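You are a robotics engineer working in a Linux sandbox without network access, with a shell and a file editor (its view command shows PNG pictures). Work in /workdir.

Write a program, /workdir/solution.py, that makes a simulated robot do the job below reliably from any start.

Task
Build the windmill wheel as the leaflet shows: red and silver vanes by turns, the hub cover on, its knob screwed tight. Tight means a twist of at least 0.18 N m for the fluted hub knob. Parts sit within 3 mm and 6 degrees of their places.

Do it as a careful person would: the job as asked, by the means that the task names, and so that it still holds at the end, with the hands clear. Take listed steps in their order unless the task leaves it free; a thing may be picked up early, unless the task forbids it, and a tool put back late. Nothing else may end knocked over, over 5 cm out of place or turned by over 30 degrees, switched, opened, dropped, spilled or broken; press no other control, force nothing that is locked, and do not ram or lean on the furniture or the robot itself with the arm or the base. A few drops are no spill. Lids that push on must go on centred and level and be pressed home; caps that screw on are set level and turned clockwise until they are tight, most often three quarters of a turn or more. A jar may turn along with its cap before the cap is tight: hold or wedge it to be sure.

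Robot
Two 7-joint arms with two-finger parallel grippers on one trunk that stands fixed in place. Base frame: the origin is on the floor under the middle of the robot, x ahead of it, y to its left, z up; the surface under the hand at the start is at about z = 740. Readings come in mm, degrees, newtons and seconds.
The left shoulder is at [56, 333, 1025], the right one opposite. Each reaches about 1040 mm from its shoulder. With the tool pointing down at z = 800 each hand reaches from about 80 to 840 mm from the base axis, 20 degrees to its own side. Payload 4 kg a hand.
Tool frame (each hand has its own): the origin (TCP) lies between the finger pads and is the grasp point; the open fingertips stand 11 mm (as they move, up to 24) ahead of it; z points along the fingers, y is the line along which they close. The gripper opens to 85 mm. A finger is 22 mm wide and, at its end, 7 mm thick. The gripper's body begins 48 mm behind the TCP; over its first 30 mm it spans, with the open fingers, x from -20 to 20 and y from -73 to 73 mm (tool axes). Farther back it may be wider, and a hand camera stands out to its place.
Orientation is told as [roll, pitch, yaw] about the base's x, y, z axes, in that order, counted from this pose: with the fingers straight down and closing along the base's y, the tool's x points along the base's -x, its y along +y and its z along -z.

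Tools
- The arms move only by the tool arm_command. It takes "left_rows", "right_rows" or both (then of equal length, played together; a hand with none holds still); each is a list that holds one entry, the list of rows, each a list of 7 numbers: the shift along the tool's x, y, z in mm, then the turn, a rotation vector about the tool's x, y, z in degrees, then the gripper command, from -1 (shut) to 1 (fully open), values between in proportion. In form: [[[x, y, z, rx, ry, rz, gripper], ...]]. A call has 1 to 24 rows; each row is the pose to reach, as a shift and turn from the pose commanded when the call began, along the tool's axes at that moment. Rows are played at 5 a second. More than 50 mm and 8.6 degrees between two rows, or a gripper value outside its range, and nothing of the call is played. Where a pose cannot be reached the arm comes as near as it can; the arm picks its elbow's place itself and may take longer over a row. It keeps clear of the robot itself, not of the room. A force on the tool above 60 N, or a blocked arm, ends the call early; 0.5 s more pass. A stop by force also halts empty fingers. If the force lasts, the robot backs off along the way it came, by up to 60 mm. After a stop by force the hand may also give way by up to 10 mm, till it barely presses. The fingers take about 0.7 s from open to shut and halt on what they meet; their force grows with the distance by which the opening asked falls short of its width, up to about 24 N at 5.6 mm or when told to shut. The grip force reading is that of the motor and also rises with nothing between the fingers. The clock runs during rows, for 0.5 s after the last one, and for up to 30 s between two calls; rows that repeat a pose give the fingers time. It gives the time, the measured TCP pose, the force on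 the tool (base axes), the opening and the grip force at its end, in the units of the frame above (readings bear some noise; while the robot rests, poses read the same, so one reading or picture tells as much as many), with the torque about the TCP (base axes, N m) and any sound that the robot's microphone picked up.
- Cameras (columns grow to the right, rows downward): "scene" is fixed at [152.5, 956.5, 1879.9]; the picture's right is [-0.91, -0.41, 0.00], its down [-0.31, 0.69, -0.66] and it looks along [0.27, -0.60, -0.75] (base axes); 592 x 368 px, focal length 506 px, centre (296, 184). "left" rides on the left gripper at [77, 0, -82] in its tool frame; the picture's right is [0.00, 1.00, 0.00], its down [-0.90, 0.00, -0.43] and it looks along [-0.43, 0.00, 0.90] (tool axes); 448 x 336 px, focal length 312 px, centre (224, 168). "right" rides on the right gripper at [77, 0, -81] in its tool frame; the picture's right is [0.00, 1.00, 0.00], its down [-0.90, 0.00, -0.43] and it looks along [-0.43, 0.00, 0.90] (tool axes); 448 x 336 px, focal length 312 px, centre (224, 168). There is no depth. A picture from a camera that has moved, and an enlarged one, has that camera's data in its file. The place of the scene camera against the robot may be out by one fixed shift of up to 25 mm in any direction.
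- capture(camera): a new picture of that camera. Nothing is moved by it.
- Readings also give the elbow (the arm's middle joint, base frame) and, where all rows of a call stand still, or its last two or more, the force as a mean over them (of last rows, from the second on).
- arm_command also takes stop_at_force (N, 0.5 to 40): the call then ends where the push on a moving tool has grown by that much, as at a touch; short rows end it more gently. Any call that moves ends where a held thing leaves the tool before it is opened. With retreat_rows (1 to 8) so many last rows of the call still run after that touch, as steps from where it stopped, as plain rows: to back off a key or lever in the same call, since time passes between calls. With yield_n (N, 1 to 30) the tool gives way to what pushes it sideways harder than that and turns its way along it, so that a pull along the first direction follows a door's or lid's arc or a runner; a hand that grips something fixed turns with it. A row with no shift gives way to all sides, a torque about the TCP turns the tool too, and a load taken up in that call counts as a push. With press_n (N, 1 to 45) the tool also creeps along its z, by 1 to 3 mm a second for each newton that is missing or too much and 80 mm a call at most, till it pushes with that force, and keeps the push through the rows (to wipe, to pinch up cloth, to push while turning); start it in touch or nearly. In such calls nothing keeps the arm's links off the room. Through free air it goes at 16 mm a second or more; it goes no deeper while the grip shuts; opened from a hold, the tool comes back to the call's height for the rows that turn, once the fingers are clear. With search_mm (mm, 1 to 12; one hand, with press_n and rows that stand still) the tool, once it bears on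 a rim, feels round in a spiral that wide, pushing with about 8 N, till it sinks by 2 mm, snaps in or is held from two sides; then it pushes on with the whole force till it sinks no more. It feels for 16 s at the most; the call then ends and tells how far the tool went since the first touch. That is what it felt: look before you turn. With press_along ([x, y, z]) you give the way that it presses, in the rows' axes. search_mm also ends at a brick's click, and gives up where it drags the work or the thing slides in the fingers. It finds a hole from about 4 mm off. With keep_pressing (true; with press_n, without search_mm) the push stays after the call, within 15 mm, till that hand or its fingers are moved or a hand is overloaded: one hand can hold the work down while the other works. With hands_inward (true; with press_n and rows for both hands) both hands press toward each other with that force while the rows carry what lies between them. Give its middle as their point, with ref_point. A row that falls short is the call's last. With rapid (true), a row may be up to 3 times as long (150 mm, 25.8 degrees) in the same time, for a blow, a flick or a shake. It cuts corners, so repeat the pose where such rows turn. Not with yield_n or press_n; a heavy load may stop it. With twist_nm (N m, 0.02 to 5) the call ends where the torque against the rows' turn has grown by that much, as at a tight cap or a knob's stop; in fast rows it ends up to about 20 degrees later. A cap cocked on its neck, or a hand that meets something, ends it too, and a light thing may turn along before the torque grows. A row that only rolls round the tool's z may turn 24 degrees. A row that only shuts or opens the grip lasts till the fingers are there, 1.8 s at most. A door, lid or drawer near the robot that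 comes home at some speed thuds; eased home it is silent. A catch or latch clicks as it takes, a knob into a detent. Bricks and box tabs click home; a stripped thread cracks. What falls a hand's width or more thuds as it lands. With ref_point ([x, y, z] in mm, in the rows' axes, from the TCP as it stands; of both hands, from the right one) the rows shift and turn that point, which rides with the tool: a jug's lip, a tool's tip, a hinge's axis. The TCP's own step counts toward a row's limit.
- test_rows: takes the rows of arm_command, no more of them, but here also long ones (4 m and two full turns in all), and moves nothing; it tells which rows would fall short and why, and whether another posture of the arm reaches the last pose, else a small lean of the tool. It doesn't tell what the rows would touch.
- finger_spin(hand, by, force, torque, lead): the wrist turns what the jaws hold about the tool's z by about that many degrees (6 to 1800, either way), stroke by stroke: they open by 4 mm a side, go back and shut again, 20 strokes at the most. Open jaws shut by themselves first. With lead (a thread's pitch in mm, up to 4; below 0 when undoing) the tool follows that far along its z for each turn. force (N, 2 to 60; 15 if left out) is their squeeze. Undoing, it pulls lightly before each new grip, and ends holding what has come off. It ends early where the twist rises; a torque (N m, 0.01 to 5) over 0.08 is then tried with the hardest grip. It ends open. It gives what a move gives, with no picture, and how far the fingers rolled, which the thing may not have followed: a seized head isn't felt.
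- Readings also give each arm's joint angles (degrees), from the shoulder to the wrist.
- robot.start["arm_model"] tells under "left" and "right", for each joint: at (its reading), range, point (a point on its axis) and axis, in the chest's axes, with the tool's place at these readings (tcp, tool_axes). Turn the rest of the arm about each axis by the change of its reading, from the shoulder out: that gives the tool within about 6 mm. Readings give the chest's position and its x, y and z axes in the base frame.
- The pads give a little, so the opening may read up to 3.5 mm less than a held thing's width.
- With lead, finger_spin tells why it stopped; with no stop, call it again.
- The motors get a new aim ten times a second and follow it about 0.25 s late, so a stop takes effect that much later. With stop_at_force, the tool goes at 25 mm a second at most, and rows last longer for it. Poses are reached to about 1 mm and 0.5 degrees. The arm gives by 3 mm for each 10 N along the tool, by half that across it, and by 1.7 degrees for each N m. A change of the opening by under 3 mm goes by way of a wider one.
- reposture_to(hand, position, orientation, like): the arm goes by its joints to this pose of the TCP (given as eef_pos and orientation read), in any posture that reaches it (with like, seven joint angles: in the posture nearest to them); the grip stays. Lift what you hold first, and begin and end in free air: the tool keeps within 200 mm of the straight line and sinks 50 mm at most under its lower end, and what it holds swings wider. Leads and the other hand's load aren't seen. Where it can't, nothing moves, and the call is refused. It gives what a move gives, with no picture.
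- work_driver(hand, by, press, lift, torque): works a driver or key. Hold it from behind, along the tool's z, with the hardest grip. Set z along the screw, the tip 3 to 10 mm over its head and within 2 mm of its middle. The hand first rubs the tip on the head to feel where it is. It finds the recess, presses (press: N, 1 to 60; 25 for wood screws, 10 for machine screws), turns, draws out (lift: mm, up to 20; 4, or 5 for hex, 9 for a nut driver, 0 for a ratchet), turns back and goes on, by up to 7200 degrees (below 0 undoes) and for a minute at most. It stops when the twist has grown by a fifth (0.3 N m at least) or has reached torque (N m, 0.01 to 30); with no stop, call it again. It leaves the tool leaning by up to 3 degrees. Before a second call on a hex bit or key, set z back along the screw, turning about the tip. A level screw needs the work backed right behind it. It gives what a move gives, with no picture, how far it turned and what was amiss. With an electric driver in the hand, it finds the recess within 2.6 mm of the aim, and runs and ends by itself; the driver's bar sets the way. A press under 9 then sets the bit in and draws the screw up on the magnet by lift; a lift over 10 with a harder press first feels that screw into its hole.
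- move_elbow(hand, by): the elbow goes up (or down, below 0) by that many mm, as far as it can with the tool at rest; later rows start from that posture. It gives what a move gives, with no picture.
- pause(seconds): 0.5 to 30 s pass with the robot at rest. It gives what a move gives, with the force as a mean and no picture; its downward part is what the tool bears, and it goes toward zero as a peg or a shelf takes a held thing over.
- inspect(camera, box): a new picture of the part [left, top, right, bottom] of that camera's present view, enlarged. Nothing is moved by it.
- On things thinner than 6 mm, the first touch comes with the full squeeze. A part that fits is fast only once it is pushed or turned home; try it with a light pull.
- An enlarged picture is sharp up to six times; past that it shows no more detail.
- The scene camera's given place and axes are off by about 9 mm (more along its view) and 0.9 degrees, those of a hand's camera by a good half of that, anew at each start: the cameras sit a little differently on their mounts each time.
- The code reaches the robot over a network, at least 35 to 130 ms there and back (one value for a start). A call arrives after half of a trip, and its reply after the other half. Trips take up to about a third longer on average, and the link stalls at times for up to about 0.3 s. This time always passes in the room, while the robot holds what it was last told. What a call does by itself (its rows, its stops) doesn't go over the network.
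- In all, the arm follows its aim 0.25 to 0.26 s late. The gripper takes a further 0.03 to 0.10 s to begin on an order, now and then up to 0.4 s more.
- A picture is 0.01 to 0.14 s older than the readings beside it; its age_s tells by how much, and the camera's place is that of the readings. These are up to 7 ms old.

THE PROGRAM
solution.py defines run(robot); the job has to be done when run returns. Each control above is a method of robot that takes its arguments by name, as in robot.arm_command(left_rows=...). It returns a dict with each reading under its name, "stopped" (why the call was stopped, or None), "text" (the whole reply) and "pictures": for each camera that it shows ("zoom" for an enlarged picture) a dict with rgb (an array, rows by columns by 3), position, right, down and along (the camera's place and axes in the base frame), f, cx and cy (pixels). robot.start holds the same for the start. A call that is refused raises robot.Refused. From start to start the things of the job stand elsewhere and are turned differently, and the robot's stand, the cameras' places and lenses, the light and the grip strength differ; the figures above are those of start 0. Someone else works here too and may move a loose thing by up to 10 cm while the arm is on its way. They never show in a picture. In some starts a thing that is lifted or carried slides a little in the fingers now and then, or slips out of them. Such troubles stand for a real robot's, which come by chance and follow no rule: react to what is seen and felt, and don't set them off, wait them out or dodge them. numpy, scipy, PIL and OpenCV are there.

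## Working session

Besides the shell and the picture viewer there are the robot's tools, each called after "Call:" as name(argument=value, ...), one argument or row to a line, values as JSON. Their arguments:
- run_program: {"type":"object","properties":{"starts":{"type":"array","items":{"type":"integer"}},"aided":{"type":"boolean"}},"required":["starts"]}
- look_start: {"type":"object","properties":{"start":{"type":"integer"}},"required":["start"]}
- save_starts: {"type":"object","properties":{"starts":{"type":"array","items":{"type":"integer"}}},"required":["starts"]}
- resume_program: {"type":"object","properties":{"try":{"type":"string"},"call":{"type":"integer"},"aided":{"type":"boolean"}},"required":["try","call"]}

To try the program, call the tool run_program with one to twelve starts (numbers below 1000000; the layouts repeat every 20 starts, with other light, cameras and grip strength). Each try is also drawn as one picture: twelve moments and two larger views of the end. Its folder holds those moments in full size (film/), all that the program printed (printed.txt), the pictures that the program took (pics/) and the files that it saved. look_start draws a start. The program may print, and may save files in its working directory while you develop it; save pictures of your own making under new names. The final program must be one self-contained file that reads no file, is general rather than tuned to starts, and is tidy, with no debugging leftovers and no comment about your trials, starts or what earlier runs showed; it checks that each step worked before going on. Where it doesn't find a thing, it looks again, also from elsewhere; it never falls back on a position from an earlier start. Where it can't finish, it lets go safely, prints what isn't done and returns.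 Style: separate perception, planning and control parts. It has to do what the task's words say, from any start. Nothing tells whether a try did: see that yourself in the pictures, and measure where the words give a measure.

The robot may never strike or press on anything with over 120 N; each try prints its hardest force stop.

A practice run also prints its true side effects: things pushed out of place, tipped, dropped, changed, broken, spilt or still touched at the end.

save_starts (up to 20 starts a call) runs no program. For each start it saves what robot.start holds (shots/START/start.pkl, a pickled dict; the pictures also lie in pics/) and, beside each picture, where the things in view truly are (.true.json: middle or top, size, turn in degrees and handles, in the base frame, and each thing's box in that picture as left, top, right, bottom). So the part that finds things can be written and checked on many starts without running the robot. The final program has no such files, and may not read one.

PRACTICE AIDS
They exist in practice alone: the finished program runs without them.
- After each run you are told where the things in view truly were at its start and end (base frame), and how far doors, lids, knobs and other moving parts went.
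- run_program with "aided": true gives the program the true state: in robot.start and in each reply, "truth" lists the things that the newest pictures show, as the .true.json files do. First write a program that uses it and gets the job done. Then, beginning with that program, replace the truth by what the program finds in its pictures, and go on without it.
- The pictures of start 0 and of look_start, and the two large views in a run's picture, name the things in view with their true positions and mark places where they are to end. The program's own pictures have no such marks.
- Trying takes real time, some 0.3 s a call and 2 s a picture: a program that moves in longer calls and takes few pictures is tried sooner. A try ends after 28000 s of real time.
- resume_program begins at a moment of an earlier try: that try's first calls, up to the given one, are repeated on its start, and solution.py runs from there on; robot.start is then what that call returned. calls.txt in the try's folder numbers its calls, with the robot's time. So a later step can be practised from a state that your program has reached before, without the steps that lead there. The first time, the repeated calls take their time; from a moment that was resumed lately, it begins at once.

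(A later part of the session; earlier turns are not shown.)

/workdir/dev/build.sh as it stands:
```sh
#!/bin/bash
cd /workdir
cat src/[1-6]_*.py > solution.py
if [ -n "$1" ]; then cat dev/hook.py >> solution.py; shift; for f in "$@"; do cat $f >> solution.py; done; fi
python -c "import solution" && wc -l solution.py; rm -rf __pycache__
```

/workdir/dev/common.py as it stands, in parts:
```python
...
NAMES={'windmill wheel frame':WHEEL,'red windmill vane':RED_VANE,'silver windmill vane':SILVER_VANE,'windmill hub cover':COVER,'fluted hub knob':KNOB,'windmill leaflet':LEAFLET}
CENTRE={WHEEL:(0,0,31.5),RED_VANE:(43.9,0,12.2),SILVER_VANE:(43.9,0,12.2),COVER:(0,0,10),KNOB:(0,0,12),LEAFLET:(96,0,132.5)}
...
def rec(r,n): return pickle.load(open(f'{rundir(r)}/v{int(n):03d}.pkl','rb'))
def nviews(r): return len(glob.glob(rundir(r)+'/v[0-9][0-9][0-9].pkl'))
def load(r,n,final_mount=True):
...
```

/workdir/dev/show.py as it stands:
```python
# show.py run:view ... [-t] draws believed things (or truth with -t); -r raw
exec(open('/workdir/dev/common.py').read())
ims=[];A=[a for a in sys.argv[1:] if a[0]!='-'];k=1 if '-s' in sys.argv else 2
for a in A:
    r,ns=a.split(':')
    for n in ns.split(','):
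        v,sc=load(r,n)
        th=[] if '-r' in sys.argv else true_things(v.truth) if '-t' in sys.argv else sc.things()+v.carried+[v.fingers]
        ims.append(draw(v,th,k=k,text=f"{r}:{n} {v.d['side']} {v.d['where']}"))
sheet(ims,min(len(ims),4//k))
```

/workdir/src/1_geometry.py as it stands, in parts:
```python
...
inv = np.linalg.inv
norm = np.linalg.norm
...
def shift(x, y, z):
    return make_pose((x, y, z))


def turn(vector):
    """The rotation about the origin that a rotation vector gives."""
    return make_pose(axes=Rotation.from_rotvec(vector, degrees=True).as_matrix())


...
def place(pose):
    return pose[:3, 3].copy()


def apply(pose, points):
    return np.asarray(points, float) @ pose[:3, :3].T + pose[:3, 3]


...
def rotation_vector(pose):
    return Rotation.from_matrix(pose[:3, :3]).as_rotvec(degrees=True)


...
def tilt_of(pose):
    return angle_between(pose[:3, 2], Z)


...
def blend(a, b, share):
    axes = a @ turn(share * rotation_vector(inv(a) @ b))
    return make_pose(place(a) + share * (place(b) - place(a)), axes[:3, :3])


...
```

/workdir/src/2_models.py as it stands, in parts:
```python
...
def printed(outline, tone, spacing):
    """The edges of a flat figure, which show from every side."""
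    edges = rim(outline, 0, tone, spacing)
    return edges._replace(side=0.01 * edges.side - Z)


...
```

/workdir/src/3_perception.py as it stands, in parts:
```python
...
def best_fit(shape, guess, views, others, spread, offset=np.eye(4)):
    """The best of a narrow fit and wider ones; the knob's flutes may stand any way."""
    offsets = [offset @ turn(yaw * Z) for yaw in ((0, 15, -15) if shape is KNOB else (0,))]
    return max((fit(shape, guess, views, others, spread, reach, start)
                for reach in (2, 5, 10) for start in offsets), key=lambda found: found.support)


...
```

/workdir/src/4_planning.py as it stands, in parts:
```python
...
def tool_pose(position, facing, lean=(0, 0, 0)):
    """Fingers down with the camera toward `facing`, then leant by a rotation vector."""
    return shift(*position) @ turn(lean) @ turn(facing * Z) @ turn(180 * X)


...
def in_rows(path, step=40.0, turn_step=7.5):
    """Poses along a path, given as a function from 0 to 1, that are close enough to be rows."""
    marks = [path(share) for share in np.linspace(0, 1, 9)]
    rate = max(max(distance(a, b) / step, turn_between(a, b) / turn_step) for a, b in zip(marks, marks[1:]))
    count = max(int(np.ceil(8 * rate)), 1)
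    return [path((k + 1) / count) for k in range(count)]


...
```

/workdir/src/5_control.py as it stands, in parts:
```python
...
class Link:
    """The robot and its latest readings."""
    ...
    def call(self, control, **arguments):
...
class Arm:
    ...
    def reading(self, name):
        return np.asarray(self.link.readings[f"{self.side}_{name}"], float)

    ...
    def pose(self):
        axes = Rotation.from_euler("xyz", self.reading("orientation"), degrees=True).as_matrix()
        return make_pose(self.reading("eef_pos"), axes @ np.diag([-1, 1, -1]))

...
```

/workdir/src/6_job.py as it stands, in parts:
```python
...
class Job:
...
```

```bash
cd /workdir && cat > dev/ctx.sh <<'E'
#!/bin/bash
# ctx.sh run pattern before after [width]
grep -B$3 -A$4 -m${6:-1} -E "$2" /workdir/runs/$1/printed.txt | sed -E 's/ +/ /g; s/ sw[0-9]+ q\[[^]]*\]//; s/<screw_knob//; s/<mount_parts//; s/stops so far: [0-9]+//; s/stopped in row ([0-9]+) \([a-z]+ hand\): /STOP\1 /; s/the force on the tool changed.*/FORCE/; s/; the commanded pose.*//; s/view_from<close_view<//; s/wheel frame //' | cut -c1-${5:-170}
E
chmod +x dev/ctx.sh; dev/ctx.sh 013_start2 "does not go home" 32 4; echo; dev/ctx.sh 013_start12 "has left the right" 8 50
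```

```text
[172] 299s r move<rise<take n7 [ 488.1 -298.2 849.1] f1 l2 w13.9 F[ 0.8 -0.7 0.3]
[173] 304s r travel<send<line_up n22 [559.9 61.5 850.6] f139 l0 w13.9 F[-1.1 0.4 -0.4]
[174] view 44 right line_up<insert
 FIT measure_load 0.84/60 red vane [568.8 53.9 802.4] yaw 138.2 tilt 20.4 ERR [ 4.9 -4.9 -6.6] dyaw 0.2 true tilt 24
 WHEEL True [595.6 31.9 740. ] yaw 3.9 tilt 0.0 ERR [ 0.6 -0.1 0.4] dyaw -0.1 true tilt 0 (0.77, 91)
[175] 306s r move<rise<send n5 [559.5 62.7 888.7] f139 l0 w13.9 F[-0.5 0.2 0.2]
[176] 308s r travel<send<line_up n4 [563.9 58.3 861.5] f140 l21 w13.9 F[ 0.3 -0.4 -0.8]
[177] view 45 right line_up<insert
 FIT measure_load 0.82/64 red vane [560.8 59.9 811. ] yaw 138.9 tilt 3.4 ERR [ 3.3 -3.8 -12.4] dyaw -0.1 true tilt 4
 WHEEL True [595.5 31.5 740. ] yaw 3.8 tilt 0.0 ERR [ 0.5 -0.5 0.4] dyaw -0.2 true tilt 0 (0.82, 77)
 HOME [565.96 57.89 798.23]
[178] 309s r move<insert n2 [565.7 58. 861.4] f140 l24 w13.9 F[ 0.1 -0.1 0.4]
[179] 312s r feel_toward<insert n12 [565.5 58.8 811. ] f140 l24 w13.9 F[0. 0.3 0.1]
[180] 314s r feel_toward<insert n8 [567. 57.9 793.2] f140 l24 w13.9 F[ 0.1 -0.2 3.4]
[181] 316s r move<rise<send n7 [566.3 58.1 862.2] f140 l24 w13.9 F[-1. 0.5 0.2]
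[182] 317s r travel<send<line_up n2 [566.7 57.9 862.8] f140 l24 w13.9 F[-0.1 -0.2 0. ]
[183] view 46 right line_up<insert
 FIT measure_load 0.82/64 red vane [561.2 62. 811.5] yaw 139.0 tilt 0.1 ERR [ 3.1 -3.2 -14.3] dyaw -0.0 true tilt 2
 WHEEL True [595.5 31.6 740. ] yaw 3.8 tilt 0.0 ERR [ 0.5 -0.4 0.4] dyaw -0.2 true tilt 0 (0.8, 90)
 HOME [566.22 57.63 799.3 ]
[184] 318s r move<insert n2 [566.7 57.8 862.8] f140 l24 w13.9 F[ 0.2 0.8 -0.1]
[185] 321s r feel_toward<insert n12 [565.6 57.5 811.2] f140 l24 w13.9 F[ 0.1 0.6 -0.5]
[186] 324s r feel_toward<insert n8 [566. 57.2 793.3] f140 l24 w13.9 F[ 0.3 -0.6 1.7]
[187] 326s r move<rise<send n7 [565.6 56.9 863.7] f140 l24 w13.9 F[-1.5 -0.4 0. ]
[188] 327s r travel<send<line_up n2 [566.3 57.3 864.2] f139 l24 w13.9 F[-0.1 0.3 -0.3]
[189] view 47 right line_up<insert
 FIT measure_load 0.82/64 red vane [561. 61.4 813. ] yaw 138.8 tilt 0.1 ERR [ 2.9 -3.7 -13.8] dyaw -0.2 true tilt 2
 WHEEL True [595.2 31.4 740. ] yaw 3.9 tilt 0.0 ERR [ 0.2 -0.6 0.4] dyaw -0.1 true tilt 0 (0.79, 89)
 HOME [566.01 57.58 799.16]
[190] 328s r move<insert n2 [565.8 58.1 864.3] f139 l24 w13.9 F[-0.4 0.1 -0.4]
[191] 331s r feel_toward<insert n12 [566.8 57.5 811.1] f139 l24 w13.9 F[-0.2 -0.9 0.2]
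[192] 333s r feel_toward<insert n8 [566. 57.9 793.1] f139 l24 w13.9 F[ 0.9 -0.6 0.9]
Setback: the red vane does not go home
[193] 335s r move<rise<lay_down n7 [565.1 58.3 864. ] f140 l24 w13.9 F[-0.8 -0.2 -0.4]
[194] 339s r travel<send<lay_down n17 [513.8 237. 862.5] f31 l24 w13.9 F[-0.7 -0.2 -0.8]
[195] 343s r feel_toward<set_down<lay_down n16 [514. 235.1 789.9] f31 l24 w13.9 F[ 0.9 -0.4 0.1]
[196] 344s r set_opening<let_go<set_down n1 [514. 235.2 790.3] f31 l24 w19.9 F[-0.2 0.2 0.8]

 FIT track_part 0.84/113 silver vane [ 565. -464. 743.7] yaw -6.8 tilt 1.5 ERR [-1.4 0.4 -0.3] dyaw 0.2 true tilt 0
[38] 85s r move<reach_for n5 [ 566. -466.3 814.5] f-7 l10 w46.4 F[-0.3 -0.4 0.7]
[39] view 15 right reach_for
 FIT track_part 0.84/113 silver vane [ 565.2 -463.8 743.4] yaw -7.0 tilt 2.1 ERR [-1.3 0.4 -0.4] dyaw -0.0 true tilt 0
[40] 86s r move<take n2 [ 568.1 -466.9 804.8] f-7 l10 w30.0 F[0.4 0.2 0.1]
[41] 88s r feel_toward<take n7 [ 569.3 -465.2 779.5] f-7 l10 w30.0 F[-0.6 -0.3 -0.8]
[42] 90s r set_opening<take n1 [ 569.5 -465.2 779.8] f-7 l10 w13.9 F[0.1 1.1 0.9]
[43] 92s r move<rise<take n7 [ 567.9 -465.5 848.1] f-7 l10 w0.0 F[ 0.2 -1. -0.6] STOP7 the held thing left the tool
Setback: the silver vane has left the right hand
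[44] 95s r travel<send<view_from n15 [ 567.2 -499.7 1011.8] f90 l25 w84.6 F[ 0.4 -0.8 1.3]
[45] view 16 right view_from<overhead_views<look_for
 SEEN 0.77/118 red vane [ 576. -381.1 742.2] yaw -6.4 tilt 2.8 ERR [-0.2 0.4 -2.3] dyaw 0.6 true tilt 0
 SEEN 0.88/108 silver vane [ 560.1 -463.1 747.3] yaw -7.7 tilt 1.4 ERR [-0.1 -1. 2.5] dyaw 0.3 true tilt 0
[46] move_elbow {'hand': 'right', 'by': 200} None ['right hand out of reach, approached as far as the arm can: row 1']
[47] 104s r travel<send<view_from n15 [ 599.5 -500.7 841.5] f-8 l12 w84.6 F[-0.7 -0.9 -0.2]
[48] view 17 right reach_for
 FIT track_part 0.82/113 silver vane [ 560.1 -461.7 743.7] yaw -7.6 tilt 0.8 ERR [-0.4 0.3 -0.1] dyaw 0.4 true tilt 0
[49] 105s r move<reach_for n5 [ 562.5 -463.5 813.6] f-8 l10 w45.9 F[0.3 0.9 0.7]
[50] view 18 right reach_for
 FIT track_part 0.68/113 silver vane [ 561.8 -461.7 744.8] yaw -8.4 tilt 3.6 ERR [ 0.8 -0.7 2. ] dyaw -0.4 true tilt 0
[51] 106s r move<take n2 [ 564. -466. 806.1] f-8 l9 w30.1 F[-0.1 0.8 -0.2]
[52] 108s r feel_toward<take n7 [ 562.2 -465.8 783.7] f-8 l9 w30.1 F[ 0.8 -0.2 1. ]
[53] 110s r set_opening<take n1 [ 562.1 -466.1 783.5] f-8 l9 w14.5 F[ 1.3 -0.3 -0.1]
[54] 112s r move<rise<take n7 [ 563.7 -465.1 851.4] f-8 l9 w14.5 F[-0.1 0.7 0.7]
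[55] 115s r travel<send<line_up n13 [ 719.8 -129.6 850.3] f-92 l10 w14.1 F[ 0.4 -0.3 -1.1]
[56] view 19 right line_up<insert
 FIT measure_load 0.88/55 silver vane [ 719.7 -120.9 807.4] yaw -92.5 tilt 9.0 ERR [-0.3 3.8 -2.4] dyaw -0.5 true tilt 9
 WHEEL True [719.8 -82.1 740. ] yaw -2.7 tilt 0.0 ERR [-0.2 -0.1 0.4] dyaw 0.3 true tilt 0 (0.85, 259)
[57] 116s r move<rise<send n3 [ 719.2 -129.8 863.3] f-93 l10 w14.1 F[0.4 0.3 0.2]
[58] 118s r travel<send<line_up n3 [ 718.5 -129.3 856.3] f-92 l1 w14.1 F[ 0. 0.3 -1.2]
[59] view 20 right line_up<insert
 FIT measure_load 0.87/56 silver vane [ 718.7 -127.5 812.3] yaw -92.5 tilt 0.2 ERR [-0.3 2.7 -3.5] dyaw 0.5 true tilt 0
 WHEEL True [720.4 -81.9 740. ] yaw -2.8 tilt 0.0 ERR [0.4 0.1 0.4] dyaw 0.2 true tilt 0 (0.85, 221)
 HOME [ 718.15 -129.68 792. ]
[60] 119s r move<insert n2 [ 718.3 -130.5 856.7] f-93 l1 w14.1 F[-0.2 0.6 -0.2]
[61] 122s r feel_toward<insert n12 [ 717.5 -130.5 804.5] f-93 l1 w14.1 F[0.2 0.8 0.6]
[62] 124s r feel_toward<insert n8 [ 718.3 -128.7 795. ] f-93 l1 w14.1 F[-0.8 0.3 0.4] STOP6 FORCE
[63] 124s r set_opening<let_go<insert n1 [ 717.9 -130.7 795.6] f-93 l1 w20.2 F[-0.2 0.4 0.8]
[64] 126s r move<rise<insert n6 [ 717.8 -130.5 852.3] f-93 l1 w20.2 F[ 0.2 0.7 -0.6]
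[65] 127s r travel<send<view_from n2 [ 718.6 -159.6 839.9] f-93 l1 w84.8 F[ 0.5 -0.1 0.2]
[66] view 21 right view_from<close_view
 WHEEL True [720.3 -81.9 740. ] yaw -2.6 tilt 0.0 ERR [0.3 1.1 0.4] dyaw 0.4 true tilt 0 (0.8, 330)
 FIT <genexpr> 0.87/107 silver vane [ 718.4 -126.9 747. ] yaw -92.6 tilt 0.5 ERR [ 0.3 2.2 -1.1] dyaw 0.4 true tilt 0
 FIT <genexpr> 0.88/107 silver vane [ 718.4 -127. 746.4] yaw -92.7 tilt 0.5 ERR [ 0.3 2.2 -1.4] dyaw 0.3 true tilt 0
[67] 133s r travel<send<view_from n23 [585.1 168.4 844.5] f75 l19 w84.8 F[ 0.7 -0.3 0.4]
[68] 134s r travel<send<view_from n4 [569.3 209.7 845.1] f97 l22 w84.8 F[-1. 0.5 -0.6]
[69] view 22 right reach_for
 FIT track_part 0.86/113 silver vane [612.6 212.6 741.3] yaw 97.0 tilt 2.2 ERR [ 1.1 -0.3 -1. ] dyaw 0.0 true tilt 0
[70] 136s r move<reach_for n4 [613.3 201.7 811.6] f97 l22 w45.9 F[-0.5 0. 0. ]
[71] view 23 right reach_for
 FIT track_part 0.86/113 silver vane [612.6 212.6 741.9] yaw 96.9 tilt 2.1 ERR [ 1.1 -0.2 -0.7] dyaw -0.1 true tilt 0
[72] 137s r move<take n2 [613.3 201.8 805.9] f97 l22 w29.9 F[-0.5 0.5 0.3]
[73] 140s r feel_toward<take n8 [611.9 202.3 780.2] f97 l22 w29.9 F[-0.6 0.5 -0.2]
[74] 140s r set_opening<take n1 [612.1 202.8 782.2] f97 l22 w13.8 F[0. 0.1 2.2]
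[75] 143s r move<rise<take n8 [613.1 201.1 853.9] f97 l22 w13.8 F[ 0.2 -0.5 0.6]
[76] 146s r travel<send<line_up n15 [757.5 -84.2 852.6] f-2 l20 w13.8 F[ 0.2 -0.1 0.3]
[77] view 24 right line_up<insert
 FIT measure_load 0.82/65 silver vane [765.9 -83.8 811.8] yaw -2.2 tilt 0.7 ERR [-0.1 0.4 -2.2] dyaw -0.2 true tilt 2
 WHEEL True [719.9 -82.7 740. ] yaw -2.6 tilt 0.0 ERR [-0.1 0.3 0.4] dyaw 0.4 true tilt 0 (0.87, 159)
```

```bash
cd /workdir && dev/ctx.sh 013_start2 "view 44 right" 12 0; python dev/show.py 13.2:43,44,46 13.12:20
```

```text
[164] 289s l travel<park<send n14 [401.2 522.8 959.2] f-0 l0 w85.3 F[-0.6 0. 0.5]
[165] 291s r travel<send<view_from n8 [ 517.4 -337.3 839.9] f1 l3 w85.1 F[-0.2 0.9 -0.1]
[166] view 42 right reach_for
 FIT track_part 0.87/113 red vane [ 488.3 -295.2 743.4] yaw 0.6 tilt 2.7 ERR [0. 0.7 0.1] dyaw -0.4 true tilt 0
[167] 293s r move<reach_for n4 [ 485.1 -295.1 813.6] f1 l3 w46.4 F[ 0. -0.1 0.5]
[168] view 43 right reach_for
 FIT track_part 0.86/113 red vane [ 488.3 -295.4 743.2] yaw 0.7 tilt 2.1 ERR [ 0. 0.7 -0.1] dyaw -0.3 true tilt 0
[169] 294s r move<take n2 [ 486.5 -296.9 803.3] f1 l2 w30.4 F[-0.3 0.3 -0.7]
[170] 296s r feel_toward<take n7 [ 487. -296.8 779.3] f1 l2 w30.4 F[0.6 0.6 0.5]
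[171] 297s r set_opening<take n1 [ 487.1 -296.7 779.4] f1 l2 w13.9 F[0.7 0.8 0.1]
[172] 299s r move<rise<take n7 [ 488.1 -298.2 849.1] f1 l2 w13.9 F[ 0.8 -0.7 0.3]
[173] 304s r travel<send<line_up n22 [559.9 61.5 850.6] f139 l0 w13.9 F[-1.1 0.4 -0.4]
[174] view 44 right line_up<insert
```

View /workdir/v/a.png

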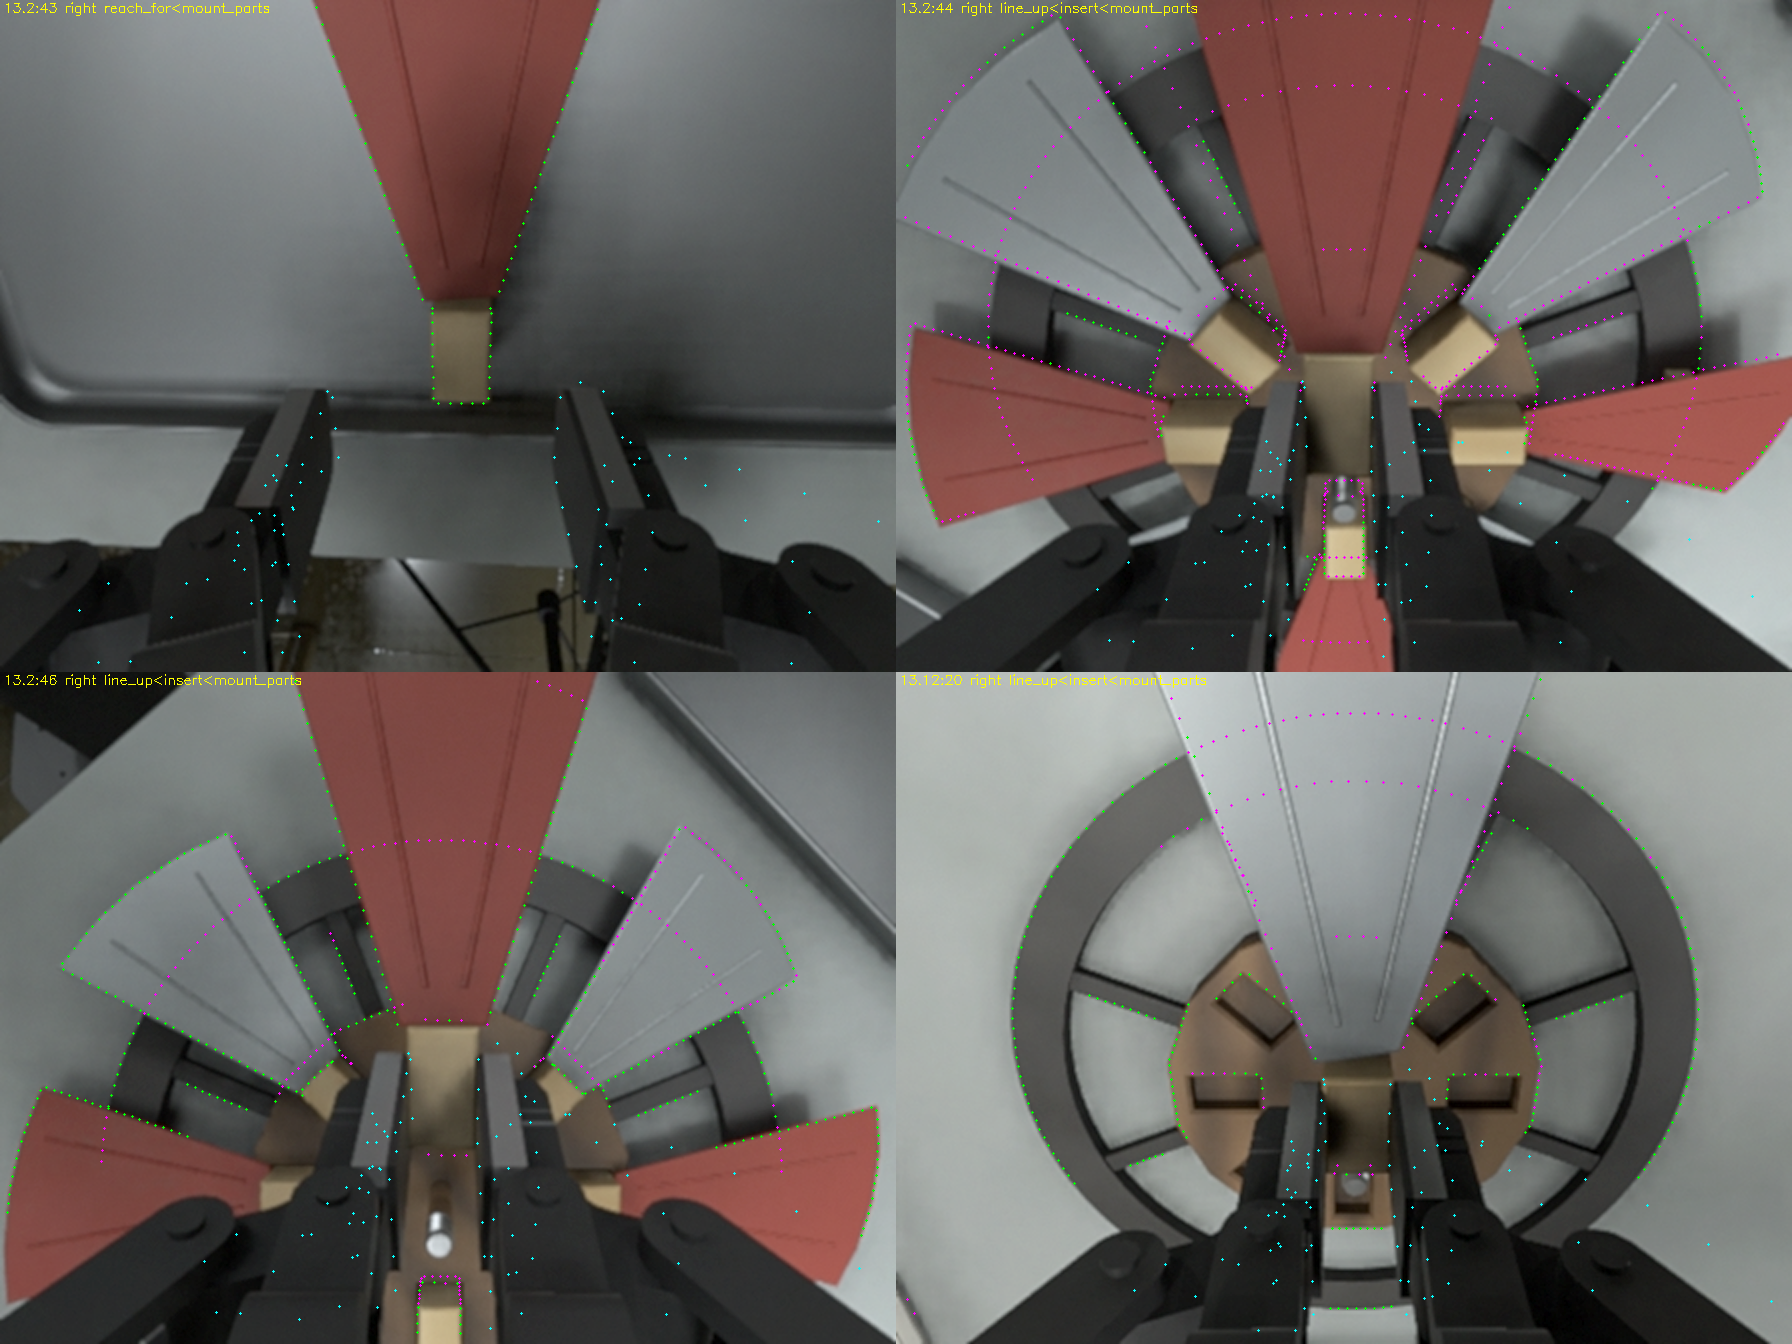

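```bash
cd /workdir && cat > dev/slides.py <<'E'
exec(open('/workdir/dev/common.py').read())
def cases(runs):
    for r in runs:
        first=None
        for n in range(nviews(r)):
            d=rec(r,n)
            if not d['where'].startswith('line_up'): first=None;continue
            v,sc=load(r,n);tool=d['tool']
            if first is None: first=v.load
            sh=first.shape;pose=tool@first.pose;c=apply(pose,CENTRE[sh])
            t=min([t for t in d['truth'] if NAMES.get(t['name']) is sh],key=lambda t:norm(c-t['centre']))
            yield r,n,v,tool,first,t
if __name__=='__main__':
  for r,n,v,tool,first,t in cases(sys.argv[1:]):
    sh=first.shape;c=apply(tool@first.pose,CENTRE[sh]);dc=(t['centre']-c)@tool[:3,:3]
    if norm(dc)<3: continue
    s=best_fit(sh,tool@shift(0,0,12),[v],[],(3,.7,5,.7,12,.7),shift(0,0,-12)@first.pose)
    D=inv(tool)@s.pose@inv(first.pose);rv=rotation_vector(D)
    err=(apply(s.pose,CENTRE[sh])-t['centre'])@tool[:3,:3]
    true=shift(*-err)@D
    print(r,n,sh.name,'dcentre',dc.round(1),'rot',rv.round(1),'tilt',round(tilt_of(s.pose)),t['tilt'],'true shift at TCP',place(true).round(1),'at z18',(apply(true,18*Z)-18*Z).round(1),'fit err',err.round(1),round(s.support,2))
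E
python dev/slides.py 9.2 10.0 10.2 10.12 11.2 11.12 13.2 13.5 13.11 13.12
```

```text
10.0 14 silver vane dcentre [ 2.5  0.  -2.8] rot [ 0.2 -0.4 -0. ] tilt 0 0 true shift at TCP [ 2.7  0.1 -3.1] at z18 [ 2.6  0.  -3.1] fit err [-0.6  0.6  0.3] 0.83
10.0 20 silver vane dcentre [ 0.3 -0.  -3.2] rot [ 0.2  1.8 -0.5] tilt 2 2 true shift at TCP [-0.2  0.4 -1.8] at z18 [ 0.4  0.3 -1.8] fit err [-1.  -1.2  0.3] 0.83
10.0 38 hub cover dcentre [-3.4 -0.2  2.7] rot [ 0.8 13.  -0.1] tilt 13 13 true shift at TCP [-8.3  0.1  3. ] at z18 [-4.3 -0.1  2.5] fit err [-0.5  0.  -0.4] 0.88
10.2 50 red vane dcentre [ 0.8 -0.1  3.2] rot [-0.1 -3.6  0.1] tilt 3 4 true shift at TCP [ 2.5 -0.2  0.4] at z18 [ 1.4 -0.2  0.4] fit err [-1.9  0.3  0.1] 0.88
10.2 69 hub cover dcentre [ 0.2 -0.2  9.5] rot [ 0.1 -0.5  0. ] tilt 0 1 true shift at TCP [ 0.4 -0.2  9.5] at z18 [ 0.2 -0.2  9.5] fit err [ 0.1 -0.1 -0. ] 0.9
10.2 82 hub cover dcentre [-0.4  0.3  9.1] rot [-0.1 -0.3 -0. ] tilt 0 0 true shift at TCP [-0.3  0.2  9.1] at z18 [-0.4  0.3  9.1] fit err [-0.2 -0.7 -0.8] 0.91
10.2 87 hub cover dcentre [-0.2  0.5  3.1] rot [-0.1  0.1 -0. ] tilt 0 0 true shift at TCP [-0.2  0.5  3.1] at z18 [-0.2  0.5  3.1] fit err [-0.  -0.8  0. ] 0.88
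10.2 100 hub cover dcentre [0.4 0.8 7.4] rot [ 0.1  0.2 -0. ] tilt 1 0 true shift at TCP [0.3 0.8 7.4] at z18 [0.3 0.8 7.4] fit err [-0.1 -0.7 -0.4] 0.88
10.2 105 hub cover dcentre [-0.6  0.4  6.9] rot [-0.1 -0.2  0. ] tilt 0 0 true shift at TCP [-0.5  0.4  6.9] at z18 [-0.6  0.4  6.9] fit err [ 0.2 -0.6 -0.1] 0.88
10.2 115 hub cover dcentre [-0.3  0.3  3.5] rot [-0.3 -0.1  0. ] tilt 0 0 true shift at TCP [-0.3  0.2  3.5] at z18 [-0.3  0.3  3.5] fit err [ 0.1 -0.  -0. ] 0.89
10.2 120 hub cover dcentre [1.  0.6 6.7] rot [ 0.1  0.1 -0. ] tilt 0 0 true shift at TCP [1.  0.6 6.7] at z18 [1.  0.6 6.7] fit err [-0.6 -0.1 -0.1] 0.91
10.12 18 silver vane dcentre [ 3.5 -2.7 -2.3] rot [ 1.5  1.  -0.7] tilt 2 6 true shift at TCP [ 2.6 -0.8 -1.7] at z18 [ 2.9 -1.3 -1.7] fit err [-2.1  0.   4.6] 0.76
11.2 43 silver vane dcentre [-0.9  0.1 18.1] rot [ -0.3 -14.6   0.1] tilt 15 15 true shift at TCP [ 6.4 -0.2  7.4] at z18 [ 1.9 -0.1  6.8] fit err [-0.7  0.9  1. ] 0.77
11.2 59 red vane dcentre [0.1 0.2 3.2] rot [-0.1 -3.5  0.1] tilt 3 4 true shift at TCP [1.6 0.1 0.5] at z18 [0.5 0.1 0.4] fit err [-0.2 -1.  -0.7] 0.81
11.12 24 silver vane dcentre [ 3.  -0.4 -3.7] rot [ 0.   3.  -0.4] tilt 3 2 true shift at TCP [ 0.2 -0.1 -1.8] at z18 [ 1.2 -0.1 -1.8] fit err [-0.4  0.9  0.6] 0.82
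13.2 44 red vane dcentre [-4.1  1.1 21.6] rot [ -0.5 -21.2   0.6] tilt 21 24 true shift at TCP [7.6 0.4 7.1] at z18 [1.1 0.5 5.9] fit err [ 0.8 -0.4 -2.5] 0.84
13.2 45 red vane dcentre [-5.1  0.6 21.1] rot [ -0.2 -24.    0.7] tilt 4 4 true shift at TCP [8.5 0.  5.1] at z18 [1.2 0.  3.5] fit err [ 0.3 -0.5 -0.9] 0.88
13.2 46 red vane dcentre [-4.4  0.3 21. ] rot [ -0.1 -24.4   0.6] tilt 1 2 true shift at TCP [ 9.6 -0.2  4.7] at z18 [ 2.1 -0.1  3.1] fit err [-0.3 -0.3 -0. ] 0.88
13.2 47 red vane dcentre [-4.4  0.7 21.4] rot [ -0.  -24.3   0.6] tilt 1 2 true shift at TCP [9.5 0.3 5.1] at z18 [2.1 0.3 3.5] fit err [-0.5 -0.8 -0.2] 0.88
13.5 35 red vane dcentre [ 1.5 -0.3  3.7] rot [-0.2 -4.8 -0.1] tilt 5 5 true shift at TCP [ 3.7 -0.3  0. ] at z18 [ 2.2 -0.2 -0.1] fit err [ 0.8  1.4 -2.1] 0.85
13.5 50 hub cover dcentre [-1.7  0.   5.8] rot [-0.1 -0.4 -0. ] tilt 0 0 true shift at TCP [-1.6 -0.   5.8] at z18 [-1.7  0.   5.8] fit err [ 0.4  0.  -0.3] 0.94
13.11 38 red vane dcentre [-0.2  0.7  5.2] rot [-0.2 -4.7  0.5] tilt 5 5 true shift at TCP [2.8 0.3 1.8] at z18 [1.3 0.3 1.8] fit err [-2.   0.1 -0.7] 0.9
13.12 19 silver vane dcentre [-0.   0.3  8.7] rot [ 0.  -8.8  0.2] tilt 9 9 true shift at TCP [3.4 0.1 1.8] at z18 [0.7 0.1 1.6] fit err [-0.4  0.4 -0.6] 0.82
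13.12 20 silver vane dcentre [-0.8 -0.5  8.5] rot [ 0.  -8.8  0. ] tilt 0 0 true shift at TCP [ 2.7 -0.4  1.6] at z18 [-0.1 -0.4  1.4] fit err [0.3 0.3 0.1] 0.83
```

```bash
cd /workdir && cat > dev/t_load.py <<'E'
exec(open('/workdir/dev/slides.py').read().split("if __name__")[0])
opts={'old':(0,(.4,.7,4,.7,8,.7)),'a':(18,(.4,.7,4,.7,10,.7)),'b':(18,(.8,.7,3,.7,10,.7)),'c':(18,(2,.7,3,.7,10,.7)),'d':(18,(.8,.7,1.5,.7,10,.7))}
E={k:[] for k in opts};names=[]
for r,n,v,tool,first,t in cases('10.0 10.2 10.12 11.2 11.12 13.2 13.5 13.11 13.12'.split()):
    sh=first.shape;names.append((r,n,sh.name))
    for k,(z,sp) in opts.items():
        s=best_fit(sh,tool@shift(0,0,z),[v],[],sp,shift(0,0,-z)@first.pose)
        w=[x for x in v.truth if 'frame' in x['name']][0];v2=rec(r,min(n+1,nviews(r)-1))
        bias=(place(v2['wheel'])-w['centre'])*(1,1,0);bias*=norm(bias)<3.5
        E[k].append([*((apply(s.pose,CENTRE[sh])-t['centre']-bias)@tool[:3,:3]),s.support])
for k,e in E.items():
    e=np.array(e);print(k,'rms',np.sqrt((e[:,:3]**2).mean(0)),'max',np.abs(e[:,:3]).max(0),'min sup',np.sort(e[:,3])[:5],[names[i] for i in norm(e[:,:3],axis=1).argsort()[-3:]],[names[i] for i in e[:,3].argsort()[:3]])
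E
python dev/t_load.py
```

```text
old rms [1.84 0.55 2.59] max [8.05 1.3  9.52] min sup [0.3  0.49 0.64 0.71 0.72] [('13.2', 45, 'red vane'), ('13.2', 46, 'red vane'), ('13.2', 47, 'red vane')] [('10.0', 38, 'hub cover'), ('11.2', 43, 'silver vane'), ('13.2', 59, 'knob')]
a rms [1.08 0.53 1.51] max [3.8  1.25 5.78] min sup [0.33 0.63 0.69 0.73 0.74] [('10.12', 27, 'silver vane'), ('10.0', 38, 'hub cover'), ('10.12', 18, 'silver vane')] [('10.0', 38, 'hub cover'), ('13.2', 59, 'knob'), ('10.2', 36, 'silver vane')]
b rms [0.93 0.53 1.41] max [2.54 1.25 5.64] min sup [0.64 0.71 0.73 0.74 0.74] [('10.12', 26, 'silver vane'), ('10.12', 27, 'silver vane'), ('10.12', 18, 'silver vane')] [('13.2', 59, 'knob'), ('10.2', 36, 'silver vane'), ('13.2', 16, 'silver vane')]
c rms [0.72 0.53 1.24] max [2.13 1.25 4.89] min sup [0.64 0.72 0.73 0.74 0.74] [('13.2', 44, 'red vane'), ('13.11', 34, 'red vane'), ('10.12', 18, 'silver vane')] [('13.2', 59, 'knob'), ('13.11', 24, 'silver vane'), ('13.2', 16, 'silver vane')]
d rms [0.94 0.53 1.4 ] max [2.75 1.25 5.22] min sup [0.63 0.72 0.73 0.73 0.73] [('10.12', 26, 'silver vane'), ('10.12', 27, 'silver vane'), ('10.12', 18, 'silver vane')] [('13.2', 59, 'knob'), ('10.2', 36, 'silver vane'), ('11.2', 43, 'silver vane')]
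```

```bash
cd /workdir && cat > dev/x_aim.py <<'E'

def run(robot):
    job = Job(robot); A = job.arms['left']; link = A.link
    Link.call = lambda self, control, **k: (lambda r: (self.readings.update(r), r)[1])(getattr(self.robot, control)(**k))
    rng = np.random.default_rng(0)
    cmd = A.pose
    def go(tag, poses, g=1.0, **opt):
        nonlocal cmd
        rows = [[*place(s).tolist(), *rotation_vector(s).tolist(), g] for s in inv(cmd) @ poses]
        r = link.call('arm_command', left_rows=[rows], **opt); cmd = poses[-1]
        print(tag, (place(A.pose) - place(cmd)).round(1), rotation_vector(A.pose @ inv(cmd)).round(2), A.reading('contact_force'), (r['stopped'] or '')[-110:])
    def line(goal, step=40):
        s = cmd; return in_rows(lambda t: blend(s, goal, t), step)
    base = tool_pose((560, 250, 900), 0)
    go('far', line(base) + [base])
    for i in range(10):
        g = base @ shift(*rng.uniform(-30, 30, 3)) @ turn(rng.uniform(-8, 8, 3)); go('move', line(g) + [g])
    for i in range(5): go('still', [cmd, cmd])
    for i in range(4): go('grip', [cmd], g=(i % 2) * .5)
    for i in range(6):
        g = cmd @ shift(0, 0, 1); go('tiny', [g, g])
    for i in range(6):
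        g = cmd @ shift(0, 0, 8); go('feel', line(g, 4) + [g], stop_at_force=5)
    for i in range(6):
        g = cmd @ turn((-1) ** i * 90 * Z); go('roll', line(g) + [g])
    for i in range(6):
        g = base @ shift(0, 250 * (i % 2), 0); go('far', line(g) + [g])
E
dev/build.sh dev dev/x_aim.py
```

```text
1774 solution.py
```

Call:
run_program(
  starts=[4],
  aided=true,
)

```text
start 4: the program crashed; ended at 0 s after 1 calls; force stops 0; side effects: none; picture: runs/014_start4/film.png
truly, at the start (base frame, mm): windmill wheel frame middle [579.0, 61.0, 771.0], turned -16.0 degrees; silver windmill vane middle [529.0, 535.0, 756.0], turned 92.0 degrees; red windmill vane middle [526.0, 332.0, 756.0], turned -6.0 degrees; silver windmill vane middle [535.0, 415.0, 756.0], turned -6.0 degrees; red windmill vane middle [585.0, -157.0, 756.0], turned 3.0 degrees; silver windmill vane middle [691.0, 482.0, 756.0], turned -6.0 degrees; red windmill vane middle [682.0, 399.0, 756.0], turned -6.0 degrees; silver windmill vane middle [536.0, -363.0, 756.0], turned 8.0 degrees; red windmill vane middle [524.0, -280.0, 756.0], turned 8.0 degrees; windmill hub cover middle [687.0, -280.0, 754.0], turned 132.0 degrees; fluted hub knob middle [644.0, 311.0, 756.0], turned -117.0 degrees; windmill vane tray middle [613.0, 407.0, 747.0], turned -96.0 degrees; windmill parts tray middle [602.0, -269.0, 747.0], turned -82.0 degrees
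truly, at the end (base frame, mm): windmill wheel frame middle [579.0, 61.0, 771.0], turned -16.0 degrees; silver windmill vane middle [529.0, 535.0, 756.0], turned 92.0 degrees; red windmill vane middle [526.0, 332.0, 756.0], turned -6.0 degrees; silver windmill vane middle [535.0, 415.0, 756.0], turned -6.0 degrees; red windmill vane middle [585.0, -157.0, 756.0], turned 3.0 degrees; silver windmill vane middle [691.0, 482.0, 756.0], turned -6.0 degrees; red windmill vane middle [682.0, 399.0, 756.0], turned -6.0 degrees; silver windmill vane middle [536.0, -363.0, 756.0], turned 8.0 degrees; red windmill vane middle [524.0, -280.0, 756.0], turned 8.0 degrees; windmill hub cover middle [687.0, -280.0, 754.0], turned 132.0 degrees; fluted hub knob middle [644.0, 311.0, 756.0], turned -117.0 degrees; windmill vane tray middle [613.0, 407.0, 747.0], turned -96.0 degrees; windmill parts tray middle [602.0, -269.0, 747.0], turned -82.0 degrees
Traceback (most recent call last):
  File "solution.py", line 1762, in run
    go('far', line(base) + [base])
    ~~^^^^^^^^^^^^^^^^^^^^^^^^^^^^
  File "solution.py", line 1757, in go
    r = link.call('arm_command', left_rows=[rows], **opt); cmd = poses[-1]
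  File "solution.py", line 1751, in <lambda>
    Link.call = lambda self, control, **k: (lambda r: (self.readings.update(r), r)[1])(getattr(self.robot, control)(**k))
                                                                                       ~~~~~~~~~~~~~~~~~~~~~~~~~~~~^^^^^
Refused: the rows must be a list of 1 to 24 entries
```

```bash
cd /workdir && cat runs/014_start4/printed.txt
```

```text
Traceback (most recent call last):
  File "solution.py", line 1762, in run
    go('far', line(base) + [base])
    ~~^^^^^^^^^^^^^^^^^^^^^^^^^^^^
  File "solution.py", line 1757, in go
    r = link.call('arm_command', left_rows=[rows], **opt); cmd = poses[-1]
  File "solution.py", line 1751, in <lambda>
    Link.call = lambda self, control, **k: (lambda r: (self.readings.update(r), r)[1])(getattr(self.robot, control)(**k))
                                                                                       ~~~~~~~~~~~~~~~~~~~~~~~~~~~~^^^^^
Refused: the rows must be a list of 1 to 24 entries
```

```bash
cd /workdir && sed -i "s/    go('far', line(base) + \[base\])/    go('far', line(blend(cmd, base, .5))); go('far', line(base) + [base])/" dev/x_aim.py && dev/build.sh dev dev/x_aim.py
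```

```text
1774 solution.py
```

Call:
run_program(
  starts=[0],
  aided=true,
)

```text
start 0: the program ran to its end; ended at 74 s after 45 calls; force stops 0; side effects: none; picture: runs/015_start0/film.png
truly, at the start (base frame, mm): windmill wheel frame middle [579.0, 12.0, 771.0], turned -84.0 degrees; silver windmill vane middle [562.0, 466.0, 755.0], turned 120.0 degrees; red windmill vane middle [517.0, 251.0, 756.0], turned 0.0 degrees; silver windmill vane middle [517.0, 335.0, 756.0], turned 0.0 degrees; red windmill vane middle [581.0, -204.0, 757.0], turned 156.0 degrees; silver windmill vane middle [742.0, 431.0, 756.0], turned -178.0 degrees; red windmill vane middle [664.0, 335.0, 756.0], turned 0.0 degrees; silver windmill vane middle [493.0, -433.0, 756.0], turned 61.0 degrees; red windmill vane middle [501.0, -309.0, 756.0], turned 0.0 degrees; windmill hub cover middle [733.0, -327.0, 755.0], turned 90.0 degrees; fluted hub knob middle [645.0, 187.0, 754.0], turned -113.0 degrees; windmill parts tray middle [580.0, -308.0, 747.0], turned -90.0 degrees
truly, at the end (base frame, mm): windmill wheel frame middle [579.0, 12.0, 771.0], turned -84.0 degrees; silver windmill vane middle [562.0, 466.0, 755.0], turned 120.0 degrees; red windmill vane middle [517.0, 251.0, 756.0], turned 0.0 degrees; silver windmill vane middle [517.0, 335.0, 756.0], turned 0.0 degrees; red windmill vane middle [581.0, -204.0, 757.0], turned 156.0 degrees; silver windmill vane middle [742.0, 431.0, 756.0], turned -178.0 degrees; red windmill vane middle [664.0, 335.0, 756.0], turned 0.0 degrees; silver windmill vane middle [493.0, -433.0, 756.0], turned 61.0 degrees; red windmill vane middle [501.0, -309.0, 756.0], turned 0.0 degrees; windmill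 hub cover middle [733.0, -327.0, 755.0], turned 90.0 degrees; fluted hub knob middle [645.0, 187.0, 754.0], turned -113.0 degrees; windmill vane tray middle [595.0, 335.0, 747.0], turned -90.0 degrees; windmill parts tray middle [580.0, -308.0, 747.0], turned -90.0 degrees
7.1   57.5] [ 13.7   -7.82 -83.72] [0.2 0.2 0.8] 
move [-178.   176.4   64.4] [ 13.86  -7.71 -83.92] [0.7 0.  0.3] 
move [-174.3  236.8   59.5] [ 13.76  -7.85 -83.65] [-0.1  0.1  0.5] 
move [-153.2  182.    67.7] [ 13.8   -7.65 -83.74] [ 0.5 -0.1 -0.5] 
still [-153.2  182.1   67.8] [ 13.77  -7.9  -83.72] [-0.7  0.7  0.6] 
still [-153.2  182.1   67.8] [ 13.77  -7.9  -83.72] [-0.3  0.2  0.3] 
still [-153.2  182.1   67.8] [ 13.77  -7.9  -83.72] [0.4 0.2 0.2] 
still [-153.2  182.1   67.8] [ 13.77  -7.9  -83.72] [-0.1  0.1 -0.6] 
still [-153.2  182.1   67.8] [ 13.77  -7.9  -83.72] [ 0.9 -0.3  0. ] 
grip [-153.3  182.1   67.8] [ 13.77  -7.9  -83.72] [0.1 0.  0.2] 
grip [-153.3  182.1   67.8] [ 13.77  -7.9  -83.72] [ 0.2  0.1 -0.7] 
grip [-153.3  182.1   67.8] [ 13.77  -7.9  -83.72] [ 0.9 -0.8  0.2] 
grip [-153.3  182.1   67.8] [ 13.77  -7.9  -83.72] [-0.6 -0.6  0.1] 
tiny [-153.7  183.    67.8] [ 13.77  -7.9  -83.72] [0.3 0.1 0.2] 
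tiny [-153.8  182.9   67.6] [ 13.77  -7.9  -83.72] [-0.3 -0.5 -0.2] 
tiny [-152.5  183.2   67.7] [ 13.77  -7.9  -83.72] [-0.1  0.6  0.4] 
tiny [-152.5  183.1   67.8] [ 13.77  -7.9  -83.72] [ 0.5 -0.1  0. ] 
tiny [-151.6  183.6   67.7] [ 13.77  -7.9  -83.72] [0.4 0.7 0. ] 
tiny [-151.6  183.5   67.6] [ 13.77  -7.9  -83.72] [0.5 0.1 0.2] 
feel [-148.   183.9   68.5] [ 13.77  -7.9  -83.72] [0.3 0.6 0.9] 
feel [-144.8  184.8   68.5] [ 13.77  -7.9  -83.72] [-1.   0.7 -0.5] 
feel [-141.9  185.2   68.9] [ 13.83  -7.81 -83.73] [-0.2 -0.8  0.1] 
feel [-138.5  186.5   69.6] [ 13.83  -7.81 -83.73] [ 0.6  1.1 -0.6] 
feel [-136.5  187.3   70.2] [ 13.77  -7.9  -83.72] [1.2 0.1 0.2] 
feel [-133.3  187.6   70.5] [ 13.77  -7.9  -83.72] [1.2 1.  0.1] 
roll [-132.8  187.6   70.6] [ 13.87  -7.72 -83.68] [ 0.4  0.7 -0.2] 
roll [-134.2  187.8   70.1] [ 13.94  -8.06 -84.02] [ 0.2 -0.3  0.6] 
roll [-133.   187.1   70. ] [ 14.08  -7.99 -83.68] [ 0.   0.3 -0.3] 
roll [-133.9  187.9   70.6] [ 13.7   -8.03 -84.01] [-0.9  0.1 -0.3] 
roll [-132.2  187.    70.5] [ 13.83  -7.97 -83.81] [ 0.8 -0.5 -0.2] 
roll [-133.6  187.9   70. ] [ 14.22  -7.84 -83.96] [-0.4  0.2 -0.7] 
far [-181.7  192.1   62.5] [ 13.83  -8.05 -83.88] [1.2 0.5 0.1] 
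far [-302.4  430.3   31.2] [ 13.91  -8.13 -83.88] [0.3 1.2 0.6] 
far [-138.2  194.9   71.7] [ 13.65  -7.6  -83.92] [ 0.5 -0.8  0. ] 
far [-303.3  431.2   29.8] [ 14.08  -8.27 -83.87] [ 0.4 -0.3 -0.3] 
far [-137.2  196.7   72.8] [ 13.65  -7.6  -83.92] [ 0.   0.1 -0.4] 
far [-303.9  432.9   29.6] [ 14.23  -8.45 -84.06] [ 0.1 -0.5  0.3]
```

```bash
cd /workdir && head -22 runs/015_start0/printed.txt
```

```text
far [-8.   8.8  3.8] [ 0.  -0.  -4.5] [0.2 0.2 0.4] 
far [-141.1  177.    84.4] [ -0.08  -0.08 -94.5 ] [ 0.6  0.8 -1.2] 
move [-148.4  161.9   63.4] [  7.8   -2.06 -89.67] [0.2 0.4 0.4] 
move [-170.2  192.5   60.7] [  8.15  -2.45 -89.49] [ 0.2 -0.2  0.6] 
move [-170.7  146.7   68.3] [ 14.02  -7.56 -84.03] [ 0.4  1.  -1.1] 
move [-173.5  197.9   63.1] [ 13.69  -8.05 -83.94] [-0.2  0.6 -0.1] 
move [-174.   182.    64.3] [ 13.6   -7.53 -83.83] [-0.2  0.3  0.3] 
move [-190.4  173.    61.6] [ 13.72  -7.9  -83.8 ] [ 0.3 -0.2  0.1] 
move [-196.8  217.1   57.5] [ 13.7   -7.82 -83.72] [0.2 0.2 0.8] 
move [-178.   176.4   64.4] [ 13.86  -7.71 -83.92] [0.7 0.  0.3] 
move [-174.3  236.8   59.5] [ 13.76  -7.85 -83.65] [-0.1  0.1  0.5] 
move [-153.2  182.    67.7] [ 13.8   -7.65 -83.74] [ 0.5 -0.1 -0.5] 
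still [-153.2  182.1   67.8] [ 13.77  -7.9  -83.72] [-0.7  0.7  0.6] 
still [-153.2  182.1   67.8] [ 13.77  -7.9  -83.72] [-0.3  0.2  0.3] 
still [-153.2  182.1   67.8] [ 13.77  -7.9  -83.72] [0.4 0.2 0.2] 
still [-153.2  182.1   67.8] [ 13.77  -7.9  -83.72] [-0.1  0.1 -0.6] 
still [-153.2  182.1   67.8] [ 13.77  -7.9  -83.72] [ 0.9 -0.3  0. ] 
grip [-153.3  182.1   67.8] [ 13.77  -7.9  -83.72] [0.1 0.  0.2] 
grip [-153.3  182.1   67.8] [ 13.77  -7.9  -83.72] [ 0.2  0.1 -0.7] 
grip [-153.3  182.1   67.8] [ 13.77  -7.9  -83.72] [ 0.9 -0.8  0.2] 
grip [-153.3  182.1   67.8] [ 13.77  -7.9  -83.72] [-0.6 -0.6  0.1] 
tiny [-153.7  183.    67.8] [ 13.77  -7.9  -83.72] [0.3 0.1 0.2] 
```

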